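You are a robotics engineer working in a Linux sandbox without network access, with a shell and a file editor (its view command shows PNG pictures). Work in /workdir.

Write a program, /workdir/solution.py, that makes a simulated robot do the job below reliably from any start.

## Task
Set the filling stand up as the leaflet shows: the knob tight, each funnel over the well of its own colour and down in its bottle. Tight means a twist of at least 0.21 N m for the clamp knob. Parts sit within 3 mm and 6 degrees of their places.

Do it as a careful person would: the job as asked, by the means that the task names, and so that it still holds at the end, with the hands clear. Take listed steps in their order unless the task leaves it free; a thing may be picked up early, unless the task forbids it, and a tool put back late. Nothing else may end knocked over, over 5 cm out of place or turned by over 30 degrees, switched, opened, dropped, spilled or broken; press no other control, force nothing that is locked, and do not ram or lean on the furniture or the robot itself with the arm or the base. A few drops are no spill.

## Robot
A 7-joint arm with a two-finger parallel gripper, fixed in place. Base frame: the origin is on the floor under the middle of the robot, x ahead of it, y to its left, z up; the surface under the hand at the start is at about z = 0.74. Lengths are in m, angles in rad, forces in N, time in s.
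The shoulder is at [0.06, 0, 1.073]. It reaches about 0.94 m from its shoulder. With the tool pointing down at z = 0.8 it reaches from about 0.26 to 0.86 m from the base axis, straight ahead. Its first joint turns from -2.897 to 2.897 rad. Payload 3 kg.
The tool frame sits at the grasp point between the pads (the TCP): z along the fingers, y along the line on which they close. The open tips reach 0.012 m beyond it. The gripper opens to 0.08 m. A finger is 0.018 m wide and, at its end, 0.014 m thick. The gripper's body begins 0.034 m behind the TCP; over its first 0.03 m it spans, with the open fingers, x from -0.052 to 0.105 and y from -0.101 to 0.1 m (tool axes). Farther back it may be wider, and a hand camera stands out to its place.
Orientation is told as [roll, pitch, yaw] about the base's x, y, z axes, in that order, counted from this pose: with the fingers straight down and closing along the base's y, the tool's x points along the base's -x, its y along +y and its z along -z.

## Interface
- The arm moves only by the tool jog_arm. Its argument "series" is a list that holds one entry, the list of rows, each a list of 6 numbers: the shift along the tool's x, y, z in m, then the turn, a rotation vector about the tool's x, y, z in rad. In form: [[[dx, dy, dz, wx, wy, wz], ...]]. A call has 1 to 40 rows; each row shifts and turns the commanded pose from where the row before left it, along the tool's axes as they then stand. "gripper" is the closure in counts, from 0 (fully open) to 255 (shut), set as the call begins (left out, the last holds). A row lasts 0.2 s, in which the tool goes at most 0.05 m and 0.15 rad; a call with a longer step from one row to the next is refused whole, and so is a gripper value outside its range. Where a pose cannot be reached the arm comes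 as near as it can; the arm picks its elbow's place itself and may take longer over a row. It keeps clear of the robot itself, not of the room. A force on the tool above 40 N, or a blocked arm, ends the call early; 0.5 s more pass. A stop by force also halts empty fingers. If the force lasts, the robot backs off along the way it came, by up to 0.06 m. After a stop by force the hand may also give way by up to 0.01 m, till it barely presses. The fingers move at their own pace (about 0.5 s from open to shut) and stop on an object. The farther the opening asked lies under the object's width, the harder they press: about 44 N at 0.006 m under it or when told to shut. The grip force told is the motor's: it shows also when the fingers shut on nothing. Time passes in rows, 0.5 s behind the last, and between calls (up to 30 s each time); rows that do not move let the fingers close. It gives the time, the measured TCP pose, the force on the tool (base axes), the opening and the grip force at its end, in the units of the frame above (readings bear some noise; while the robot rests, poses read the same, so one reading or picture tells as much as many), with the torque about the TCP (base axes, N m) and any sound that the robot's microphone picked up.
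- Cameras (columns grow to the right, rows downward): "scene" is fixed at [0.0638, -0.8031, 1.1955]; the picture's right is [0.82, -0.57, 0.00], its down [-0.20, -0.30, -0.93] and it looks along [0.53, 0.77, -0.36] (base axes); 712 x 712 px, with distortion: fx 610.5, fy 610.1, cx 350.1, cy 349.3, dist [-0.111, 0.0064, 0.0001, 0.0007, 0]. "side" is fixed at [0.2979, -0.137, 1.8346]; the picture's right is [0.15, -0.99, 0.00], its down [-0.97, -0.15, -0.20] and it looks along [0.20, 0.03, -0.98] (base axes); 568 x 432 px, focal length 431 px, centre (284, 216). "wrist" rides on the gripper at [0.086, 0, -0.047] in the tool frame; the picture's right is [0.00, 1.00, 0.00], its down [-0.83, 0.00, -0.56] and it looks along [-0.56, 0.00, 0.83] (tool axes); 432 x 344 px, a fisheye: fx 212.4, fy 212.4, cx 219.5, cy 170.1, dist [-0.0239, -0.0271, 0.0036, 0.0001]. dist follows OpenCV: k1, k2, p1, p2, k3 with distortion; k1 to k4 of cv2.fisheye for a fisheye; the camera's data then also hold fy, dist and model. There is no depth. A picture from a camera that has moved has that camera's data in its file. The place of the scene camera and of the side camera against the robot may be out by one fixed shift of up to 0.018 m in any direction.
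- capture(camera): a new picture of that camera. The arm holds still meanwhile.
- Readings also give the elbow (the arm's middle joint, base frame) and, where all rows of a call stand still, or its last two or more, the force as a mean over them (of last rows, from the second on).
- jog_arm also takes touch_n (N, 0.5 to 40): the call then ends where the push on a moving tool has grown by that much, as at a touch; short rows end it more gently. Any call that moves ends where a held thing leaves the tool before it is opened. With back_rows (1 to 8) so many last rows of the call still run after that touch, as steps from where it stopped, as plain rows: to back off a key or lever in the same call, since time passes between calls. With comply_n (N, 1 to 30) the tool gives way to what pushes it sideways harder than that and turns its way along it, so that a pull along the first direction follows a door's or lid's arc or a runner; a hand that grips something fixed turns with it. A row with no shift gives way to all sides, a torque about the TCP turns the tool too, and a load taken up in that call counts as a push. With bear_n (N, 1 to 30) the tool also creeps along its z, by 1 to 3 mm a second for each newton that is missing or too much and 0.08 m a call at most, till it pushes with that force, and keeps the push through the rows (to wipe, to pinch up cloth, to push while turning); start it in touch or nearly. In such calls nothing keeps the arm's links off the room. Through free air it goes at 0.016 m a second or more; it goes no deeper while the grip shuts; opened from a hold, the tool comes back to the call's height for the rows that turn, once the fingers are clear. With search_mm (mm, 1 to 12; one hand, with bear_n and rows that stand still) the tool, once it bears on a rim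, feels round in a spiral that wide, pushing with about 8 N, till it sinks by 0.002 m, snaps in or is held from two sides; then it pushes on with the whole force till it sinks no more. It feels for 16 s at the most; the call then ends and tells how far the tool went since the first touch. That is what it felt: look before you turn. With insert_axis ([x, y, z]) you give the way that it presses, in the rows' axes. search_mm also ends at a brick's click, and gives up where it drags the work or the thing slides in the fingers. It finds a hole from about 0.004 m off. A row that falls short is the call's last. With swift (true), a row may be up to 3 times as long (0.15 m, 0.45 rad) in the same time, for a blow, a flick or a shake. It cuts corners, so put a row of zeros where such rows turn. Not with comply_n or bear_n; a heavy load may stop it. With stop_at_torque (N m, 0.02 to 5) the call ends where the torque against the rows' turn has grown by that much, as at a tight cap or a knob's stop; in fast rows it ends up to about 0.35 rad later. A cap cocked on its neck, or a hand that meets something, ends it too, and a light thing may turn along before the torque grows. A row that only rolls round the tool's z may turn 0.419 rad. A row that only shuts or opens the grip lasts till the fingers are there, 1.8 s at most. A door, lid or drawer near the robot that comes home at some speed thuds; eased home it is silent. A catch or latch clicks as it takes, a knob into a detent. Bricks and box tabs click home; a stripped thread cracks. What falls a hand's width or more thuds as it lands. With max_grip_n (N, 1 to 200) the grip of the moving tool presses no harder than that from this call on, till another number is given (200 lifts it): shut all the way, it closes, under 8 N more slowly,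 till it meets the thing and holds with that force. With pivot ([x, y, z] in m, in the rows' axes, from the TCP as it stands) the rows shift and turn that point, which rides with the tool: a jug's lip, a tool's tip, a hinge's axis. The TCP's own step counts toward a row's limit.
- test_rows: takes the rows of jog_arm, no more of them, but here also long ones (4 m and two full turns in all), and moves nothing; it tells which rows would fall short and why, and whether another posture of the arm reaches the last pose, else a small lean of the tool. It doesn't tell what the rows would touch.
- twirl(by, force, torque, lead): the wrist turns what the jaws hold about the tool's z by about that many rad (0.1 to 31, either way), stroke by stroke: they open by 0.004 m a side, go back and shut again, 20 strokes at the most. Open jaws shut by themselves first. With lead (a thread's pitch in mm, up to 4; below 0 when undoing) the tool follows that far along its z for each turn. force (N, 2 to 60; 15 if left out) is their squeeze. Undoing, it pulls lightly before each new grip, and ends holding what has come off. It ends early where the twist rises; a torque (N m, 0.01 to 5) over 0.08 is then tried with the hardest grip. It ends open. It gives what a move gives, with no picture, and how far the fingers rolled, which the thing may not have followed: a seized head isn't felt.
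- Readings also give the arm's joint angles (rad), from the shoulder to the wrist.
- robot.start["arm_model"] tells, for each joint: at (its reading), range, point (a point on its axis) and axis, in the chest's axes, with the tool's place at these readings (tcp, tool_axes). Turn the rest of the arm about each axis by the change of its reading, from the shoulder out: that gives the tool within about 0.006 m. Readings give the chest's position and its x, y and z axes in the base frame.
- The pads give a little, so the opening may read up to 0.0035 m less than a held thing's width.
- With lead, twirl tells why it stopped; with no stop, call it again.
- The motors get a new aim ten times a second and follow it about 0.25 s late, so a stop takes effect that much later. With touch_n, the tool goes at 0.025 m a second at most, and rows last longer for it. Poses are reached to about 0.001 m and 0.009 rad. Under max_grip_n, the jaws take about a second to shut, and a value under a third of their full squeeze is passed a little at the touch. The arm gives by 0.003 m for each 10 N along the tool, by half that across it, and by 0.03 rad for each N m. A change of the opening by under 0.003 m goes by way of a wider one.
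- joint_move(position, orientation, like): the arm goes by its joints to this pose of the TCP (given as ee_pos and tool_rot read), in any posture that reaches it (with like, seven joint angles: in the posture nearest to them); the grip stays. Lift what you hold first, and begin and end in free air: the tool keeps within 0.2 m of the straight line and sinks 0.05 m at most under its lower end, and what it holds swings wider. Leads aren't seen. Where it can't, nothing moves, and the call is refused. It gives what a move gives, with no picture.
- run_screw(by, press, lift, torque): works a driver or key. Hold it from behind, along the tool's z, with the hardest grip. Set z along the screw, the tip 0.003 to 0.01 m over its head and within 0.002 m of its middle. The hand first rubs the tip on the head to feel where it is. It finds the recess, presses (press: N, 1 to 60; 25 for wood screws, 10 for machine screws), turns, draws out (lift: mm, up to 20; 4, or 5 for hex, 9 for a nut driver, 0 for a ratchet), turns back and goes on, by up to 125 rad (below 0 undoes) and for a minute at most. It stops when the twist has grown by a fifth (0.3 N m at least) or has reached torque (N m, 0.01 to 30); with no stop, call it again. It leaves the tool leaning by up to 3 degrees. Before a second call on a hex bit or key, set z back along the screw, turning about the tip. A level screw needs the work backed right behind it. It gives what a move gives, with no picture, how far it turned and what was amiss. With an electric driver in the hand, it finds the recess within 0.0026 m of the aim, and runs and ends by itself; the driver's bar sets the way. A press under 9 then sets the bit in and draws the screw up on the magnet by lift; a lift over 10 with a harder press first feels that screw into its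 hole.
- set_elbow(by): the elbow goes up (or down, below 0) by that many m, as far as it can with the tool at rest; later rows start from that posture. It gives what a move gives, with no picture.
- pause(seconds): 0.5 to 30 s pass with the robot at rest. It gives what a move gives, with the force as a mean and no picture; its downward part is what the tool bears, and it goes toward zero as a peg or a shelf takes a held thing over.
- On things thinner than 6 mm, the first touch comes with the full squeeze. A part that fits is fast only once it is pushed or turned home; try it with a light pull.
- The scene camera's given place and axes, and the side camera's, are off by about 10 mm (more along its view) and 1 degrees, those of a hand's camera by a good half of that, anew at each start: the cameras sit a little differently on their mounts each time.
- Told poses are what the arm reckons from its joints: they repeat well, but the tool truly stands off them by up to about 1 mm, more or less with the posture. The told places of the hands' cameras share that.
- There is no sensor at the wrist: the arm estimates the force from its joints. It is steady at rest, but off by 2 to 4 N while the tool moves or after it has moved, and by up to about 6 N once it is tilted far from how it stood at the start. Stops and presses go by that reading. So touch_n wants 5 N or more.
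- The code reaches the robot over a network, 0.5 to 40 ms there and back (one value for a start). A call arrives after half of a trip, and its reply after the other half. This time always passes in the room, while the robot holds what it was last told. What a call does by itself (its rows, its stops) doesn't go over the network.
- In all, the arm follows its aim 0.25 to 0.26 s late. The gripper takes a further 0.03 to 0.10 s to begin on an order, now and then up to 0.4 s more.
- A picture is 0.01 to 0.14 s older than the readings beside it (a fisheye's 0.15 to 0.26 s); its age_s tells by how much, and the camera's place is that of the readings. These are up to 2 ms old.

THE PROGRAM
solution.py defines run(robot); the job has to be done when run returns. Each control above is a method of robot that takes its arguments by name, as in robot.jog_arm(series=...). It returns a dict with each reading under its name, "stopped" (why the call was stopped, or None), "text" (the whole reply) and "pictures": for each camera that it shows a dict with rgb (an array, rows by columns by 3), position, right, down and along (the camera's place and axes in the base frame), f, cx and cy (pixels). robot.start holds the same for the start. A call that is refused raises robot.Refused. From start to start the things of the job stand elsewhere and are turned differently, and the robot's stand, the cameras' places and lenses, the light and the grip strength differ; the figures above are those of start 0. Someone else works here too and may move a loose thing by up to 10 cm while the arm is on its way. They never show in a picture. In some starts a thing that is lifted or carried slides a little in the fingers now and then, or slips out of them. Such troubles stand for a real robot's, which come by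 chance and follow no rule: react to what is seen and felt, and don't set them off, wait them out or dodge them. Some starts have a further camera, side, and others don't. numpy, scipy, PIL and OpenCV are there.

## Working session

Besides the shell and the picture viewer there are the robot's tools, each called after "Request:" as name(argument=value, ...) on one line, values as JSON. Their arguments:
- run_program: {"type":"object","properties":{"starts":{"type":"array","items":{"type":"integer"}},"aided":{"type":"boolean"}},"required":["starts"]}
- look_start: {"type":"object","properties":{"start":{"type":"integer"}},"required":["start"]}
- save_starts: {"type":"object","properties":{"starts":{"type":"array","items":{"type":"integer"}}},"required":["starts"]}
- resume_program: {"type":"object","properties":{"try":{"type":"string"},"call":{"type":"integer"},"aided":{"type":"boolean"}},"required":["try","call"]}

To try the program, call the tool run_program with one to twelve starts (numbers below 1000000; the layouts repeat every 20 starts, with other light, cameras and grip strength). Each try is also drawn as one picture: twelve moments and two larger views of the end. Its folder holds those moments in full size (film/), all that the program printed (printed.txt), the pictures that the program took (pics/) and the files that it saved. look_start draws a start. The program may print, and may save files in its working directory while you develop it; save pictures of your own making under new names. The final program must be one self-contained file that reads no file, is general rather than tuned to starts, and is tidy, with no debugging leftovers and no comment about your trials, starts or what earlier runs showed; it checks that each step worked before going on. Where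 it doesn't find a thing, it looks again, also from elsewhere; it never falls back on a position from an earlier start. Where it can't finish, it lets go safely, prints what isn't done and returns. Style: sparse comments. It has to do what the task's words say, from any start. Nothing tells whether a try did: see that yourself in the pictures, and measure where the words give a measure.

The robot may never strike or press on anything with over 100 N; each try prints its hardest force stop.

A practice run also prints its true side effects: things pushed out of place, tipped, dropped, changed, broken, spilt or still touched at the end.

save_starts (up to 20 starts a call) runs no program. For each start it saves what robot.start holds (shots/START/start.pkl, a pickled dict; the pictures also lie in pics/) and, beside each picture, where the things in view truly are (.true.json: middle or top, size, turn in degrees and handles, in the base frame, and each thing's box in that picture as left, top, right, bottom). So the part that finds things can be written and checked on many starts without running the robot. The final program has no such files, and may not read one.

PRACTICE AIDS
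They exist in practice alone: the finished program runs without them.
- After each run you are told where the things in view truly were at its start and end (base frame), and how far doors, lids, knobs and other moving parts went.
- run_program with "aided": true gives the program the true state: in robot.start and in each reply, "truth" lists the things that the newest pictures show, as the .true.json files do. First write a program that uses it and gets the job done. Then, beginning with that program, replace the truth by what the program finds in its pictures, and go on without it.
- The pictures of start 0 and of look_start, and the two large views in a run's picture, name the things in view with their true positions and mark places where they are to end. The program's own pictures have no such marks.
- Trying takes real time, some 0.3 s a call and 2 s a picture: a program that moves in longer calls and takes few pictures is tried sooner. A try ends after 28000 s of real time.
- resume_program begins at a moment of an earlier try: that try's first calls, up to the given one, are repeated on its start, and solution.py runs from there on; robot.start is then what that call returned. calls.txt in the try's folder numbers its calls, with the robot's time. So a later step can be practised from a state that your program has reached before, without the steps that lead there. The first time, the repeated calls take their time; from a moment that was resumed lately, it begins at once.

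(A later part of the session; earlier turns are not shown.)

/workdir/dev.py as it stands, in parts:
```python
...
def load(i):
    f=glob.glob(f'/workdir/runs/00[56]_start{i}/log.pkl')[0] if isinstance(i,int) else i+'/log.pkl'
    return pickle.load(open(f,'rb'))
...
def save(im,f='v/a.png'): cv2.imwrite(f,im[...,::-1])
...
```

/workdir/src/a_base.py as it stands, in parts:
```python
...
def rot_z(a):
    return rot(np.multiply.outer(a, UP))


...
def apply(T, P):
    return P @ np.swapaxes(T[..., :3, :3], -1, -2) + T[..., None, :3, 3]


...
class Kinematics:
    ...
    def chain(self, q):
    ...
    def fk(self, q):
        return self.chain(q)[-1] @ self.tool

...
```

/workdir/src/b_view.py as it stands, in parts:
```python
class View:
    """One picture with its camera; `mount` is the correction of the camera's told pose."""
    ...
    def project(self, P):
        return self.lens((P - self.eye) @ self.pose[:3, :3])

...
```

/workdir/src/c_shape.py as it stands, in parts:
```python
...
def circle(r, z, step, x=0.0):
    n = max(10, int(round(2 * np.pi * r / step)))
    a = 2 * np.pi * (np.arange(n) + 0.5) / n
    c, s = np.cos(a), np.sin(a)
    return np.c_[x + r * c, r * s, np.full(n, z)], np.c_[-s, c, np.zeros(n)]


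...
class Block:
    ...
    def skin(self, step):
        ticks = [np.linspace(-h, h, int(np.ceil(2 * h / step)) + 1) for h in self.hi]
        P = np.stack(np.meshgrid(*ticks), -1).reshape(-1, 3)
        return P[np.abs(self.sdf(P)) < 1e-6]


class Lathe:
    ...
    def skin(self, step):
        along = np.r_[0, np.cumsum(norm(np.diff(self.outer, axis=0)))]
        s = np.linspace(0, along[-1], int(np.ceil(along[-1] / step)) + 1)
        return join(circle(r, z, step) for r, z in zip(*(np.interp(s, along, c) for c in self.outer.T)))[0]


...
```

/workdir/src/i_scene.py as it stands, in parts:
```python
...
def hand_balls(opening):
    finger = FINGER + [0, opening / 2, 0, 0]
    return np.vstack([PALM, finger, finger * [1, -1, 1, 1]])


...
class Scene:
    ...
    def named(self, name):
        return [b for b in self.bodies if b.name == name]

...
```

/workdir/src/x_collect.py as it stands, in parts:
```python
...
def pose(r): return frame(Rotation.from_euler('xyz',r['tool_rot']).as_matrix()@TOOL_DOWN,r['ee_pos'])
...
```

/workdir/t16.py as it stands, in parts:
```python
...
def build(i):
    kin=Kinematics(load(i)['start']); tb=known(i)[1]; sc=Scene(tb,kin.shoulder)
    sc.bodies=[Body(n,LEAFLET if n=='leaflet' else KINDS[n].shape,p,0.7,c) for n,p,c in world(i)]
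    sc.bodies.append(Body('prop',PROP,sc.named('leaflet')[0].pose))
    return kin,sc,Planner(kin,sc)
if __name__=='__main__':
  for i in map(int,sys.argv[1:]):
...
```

```bash
cd /workdir && cat > t18.py <<'EOF'
from t16 import *
COL={'stand':(200,200,200),'bottle':(120,200,255),'bridge':(255,255,180),'knob':(255,0,255),'funnel':(0,200,0),'cup':(255,120,120),'leaflet':(255,255,255),'prop':(90,90,60)}
def top(sc,kin,c,half=0.26,n=520,extra=None):
    h=np.arctan2(c[1],c[0]-0.06); R=rot_z(h); im=np.full((n,n,3),25,np.uint8)
    def px(P):
        Q=(P-c)@R; return np.c_[n/2-Q[:,1]*n/2/half,n/2-Q[:,0]*n/2/half].round().astype(int)
    rows=[]
    for b in sc.bodies:
        P=apply(b.pose,b.shape.skin(0.002 if b.name not in('leaflet','prop') else 0.006)); col=np.array(COL.get(b.name,(130,130,150)))
        rows.append(np.c_[P,col*np.clip(0.45+(P[:,2:]-0.74)*7,0,1)])
    if extra is not None: rows.append(np.c_[extra,np.tile((255,160,0),(len(extra),1))])
    A=np.vstack(rows); A=A[np.argsort(A[:,2])]; u=px(A[:,:3]); k=(u>=0).all(1)&(u<n-1).all(1)
    for dx in (0,1):
        for dy in (0,1): im[u[k,1]+dy,u[k,0]+dx]=A[k,3:]
    for r in (0.8,0.885):
        a=np.linspace(h-0.6,h+0.6,200); cv2.polylines(im,[px(np.c_[0.06+r*np.cos(a),r*np.sin(a),a*0])],False,(255,60,60),1)
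    return im
if __name__=='__main__':
  ims=[]
  for i,n,k in ((0,'knob',0),(1,'funnel',0),(2,'funnel',0),(4,'knob',0),(8,'bottle',0),(9,'bottle',0),(11,'bottle',0),(12,'bottle',0),(12,'funnel',1),(15,'knob',0),(16,'bottle',0),(19,'funnel',0)):
    kin,sc,pl=build(i); part=sorted(sc.named(n),key=lambda b:b.pose[2,2])[k]
    im=top(sc,kin,part.middle,0.24,480); cv2.putText(im,'%d %s'%(i,n),(5,470),0,0.7,(255,255,0),2); ims.append(im)
  save(np.vstack([np.hstack(ims[k:k+4]) for k in (0,4,8)]))
EOF
python3 t18.py
```

```text
(no output)
```

View /workdir/v/a.png

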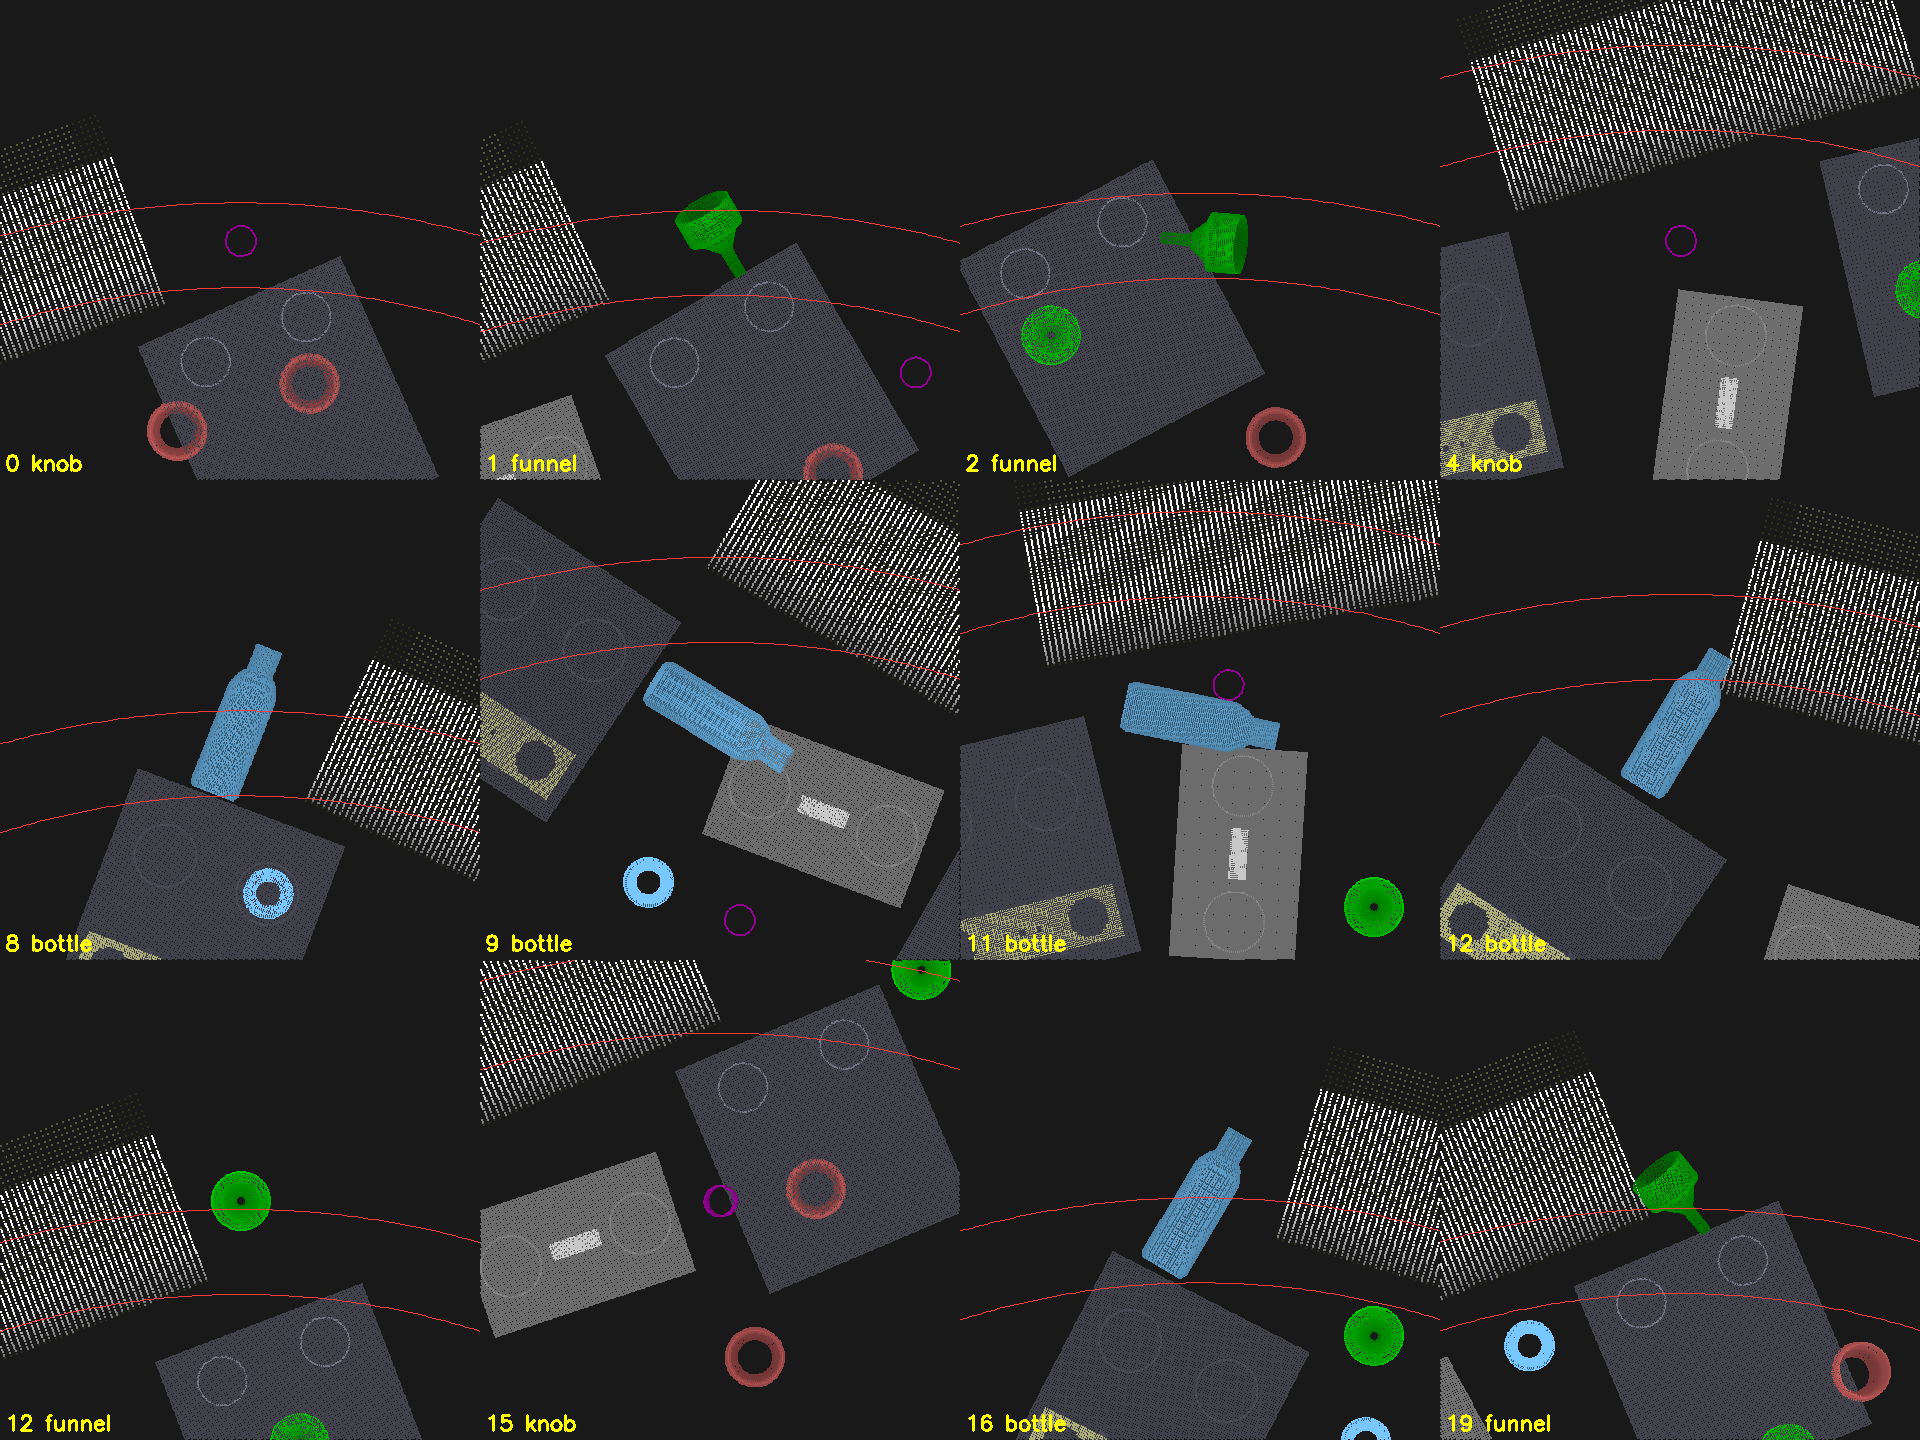

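```bash
cd /workdir && cat > t19.py <<'EOF'
from t16 import *
D=load('runs/007_start0'); kin=Kinematics(D['start']); p,a=kin.point,kin.axis
def L(k,rows): return (k,np.array([r[0] for r in rows]),np.array([r[1] for r in rows]))
links=[(3,np.linspace(p[3],p[4]-0.2*a[4],4),0.062),(4,p[4]+np.array([(0,-0.005),(0,0.04),(0,0.08),(-0.06,0.08),(-0.11,0.06),(-0.16,0.025)])@a[4:6],0.054),
 (5,kin.tool[:3,3]-np.outer([0.2,0.24],kin.tool[:3,2]),0.05)]
ims=[]
S=[l for l in D['log'] if l['cam']=='scene']
for l in [S[k] for k in (0,1,2,8,11,14)]:
    v=View(l['pic']); q=np.array(l['r']['joint angles']); ch=kin.chain(q); T=kin.fk(q); im=cv2.resize(v.rgb,None,fx=1,fy=1).copy()
    B=[(apply(ch[k],P),np.full(len(P),r),(255,0,255)) for k,P,r in links]
    for P,r,c in B:
        for x,y in zip(P,r):
            uv=v.project(x); cv2.circle(im,tuple(uv.round().astype(int)),int(y*v.f[0]/((x-v.eye)@v.pose[:3,2])),c,1,cv2.LINE_AA)
    H=hand_balls(l['r']['gripper_width']); m=np.zeros(im.shape[:2],np.uint8)
    for x,y in zip(apply(T,H[:,:3]),H[:,3]): cv2.circle(m,tuple(v.project(x).round().astype(int)),int(round(y*v.f[0]/((x-v.eye)@v.pose[:3,2]))),1,-1)
    cv2.drawContours(im,cv2.findContours(m,cv2.RETR_EXTERNAL,cv2.CHAIN_APPROX_NONE)[0],-1,(0,255,255),1)
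    ims.append(im[:600,:640])
save(np.vstack([np.hstack(ims[:3]),np.hstack(ims[3:])]))
EOF
python3 t19.py
```

```text
(no output)
```

View /workdir/v/a.png

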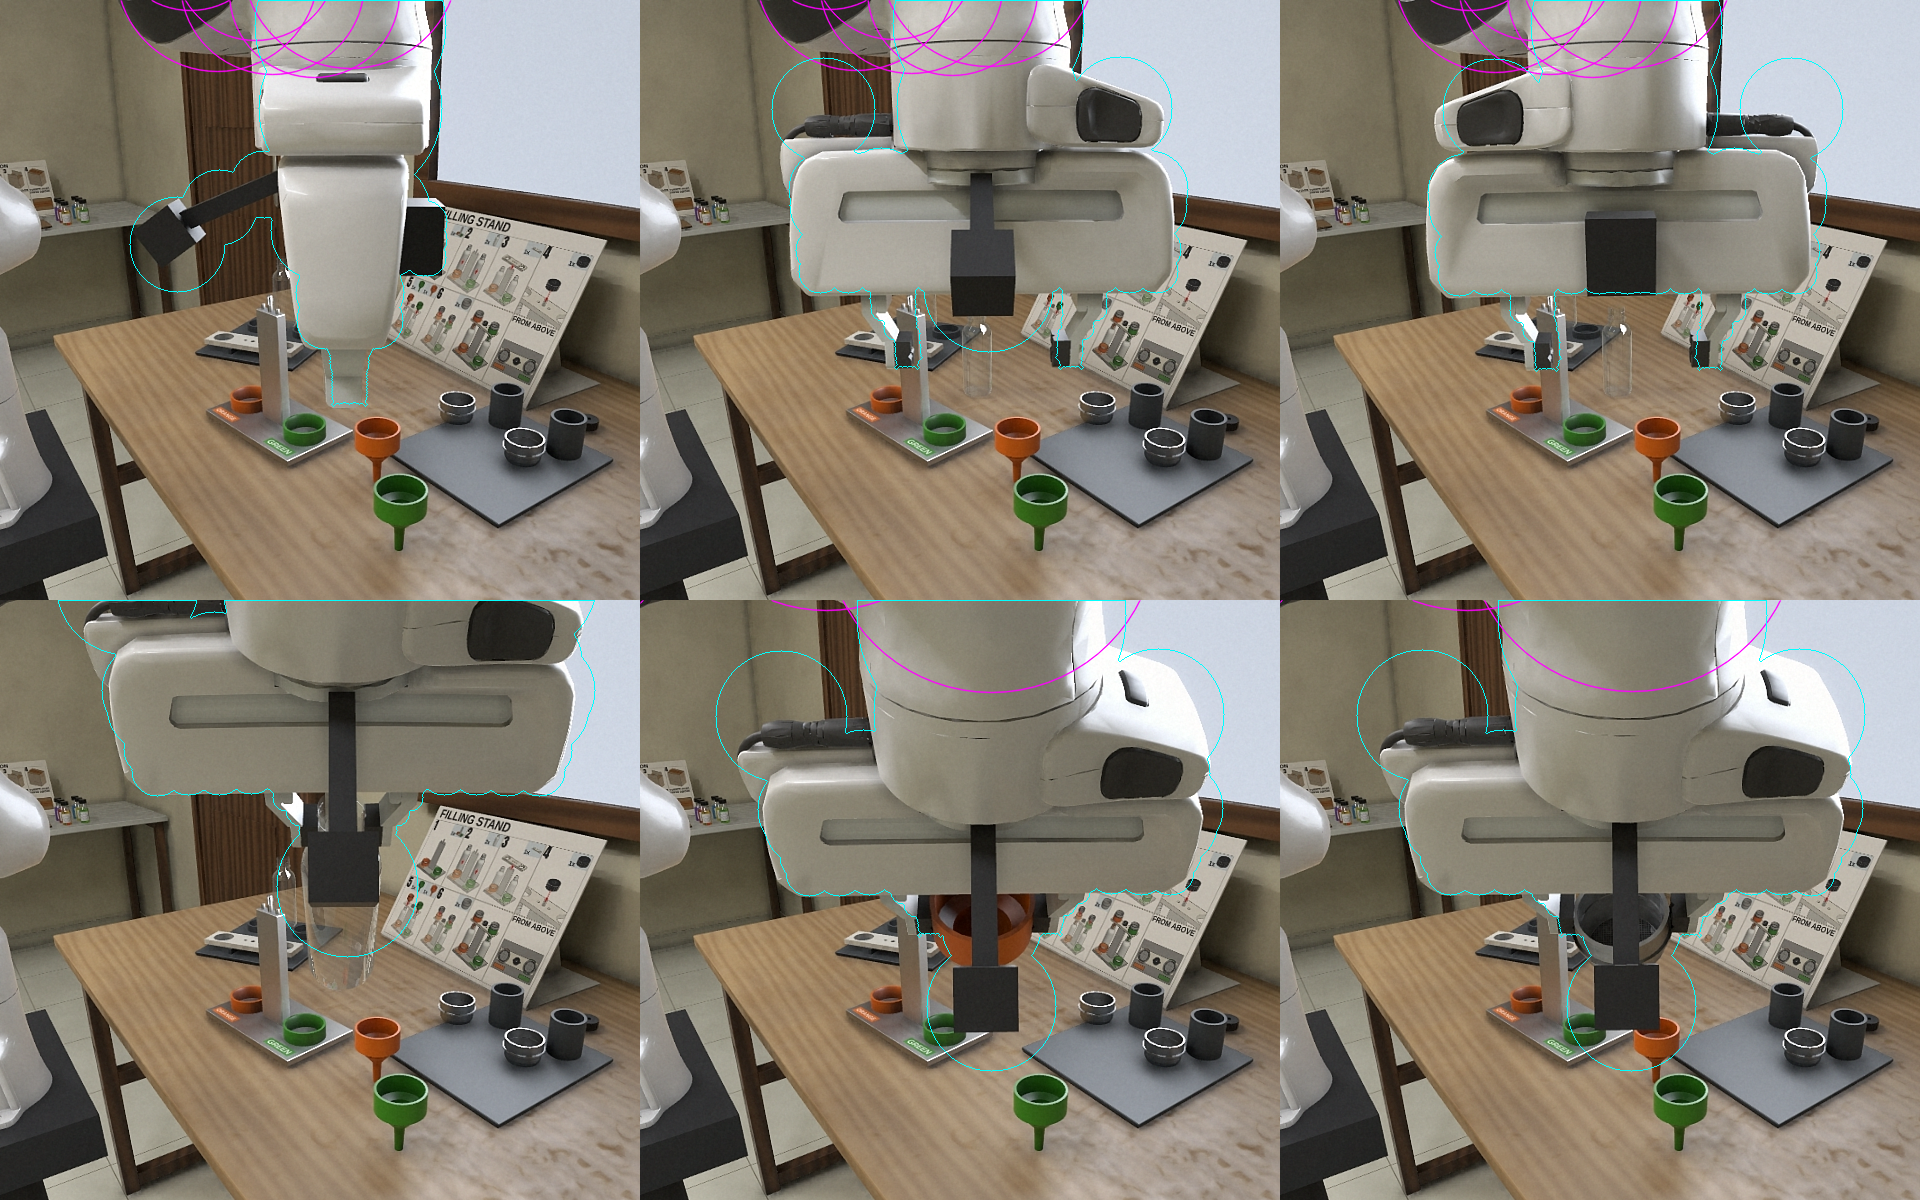

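```bash
cd /workdir && cat > t19.py <<'EOF'
from t16 import *
ims=[]
for i,c in ((0,'side'),(0,'scene'),(6,'scene'),(7,'scene'),(11,'scene'),(13,'scene')):
    st=load(i)['start']; kin=Kinematics(st); p,a=kin.point,kin.axis
    links=[(3,np.linspace(p[3],p[4]-0.2*a[4],4),0.062),(4,p[4]+np.array([(0,-0.005),(0,0.04),(0,0.08),(-0.06,0.08),(-0.11,0.06),(-0.16,0.025)])@a[4:6],0.054),
     (5,kin.tool[:3,3]-np.outer([0.2,0.24],kin.tool[:3,2]),0.05)]
    v=View(st['pictures'][c]); q=np.array(st['joint angles']); ch=kin.chain(q); T=kin.fk(q); im=v.rgb.copy()
    H=hand_balls(0.08); B=[(apply(ch[k],P),np.full(len(P),r)) for k,P,r in links]+[(apply(T,H[:,:3]),H[:,3])]; m=np.zeros(im.shape[:2],np.uint8)
    for P,r in B:
        for x,y in zip(P,r): cv2.circle(m,tuple(v.project(x).round().astype(int)),int(round(y*v.f[0]/((x-v.eye)@v.pose[:3,2]))),1,-1)
    cv2.drawContours(im,cv2.findContours(m,cv2.RETR_EXTERNAL,cv2.CHAIN_APPROX_NONE)[0],-1,(0,255,255),1)
    ims.append(cv2.resize(im[:int(im.shape[1]*0.7)],(640,448)))
save(np.vstack([np.hstack(ims[:3]),np.hstack(ims[3:])]))
EOF
python3 t19.py
```

```text
(no output)
```

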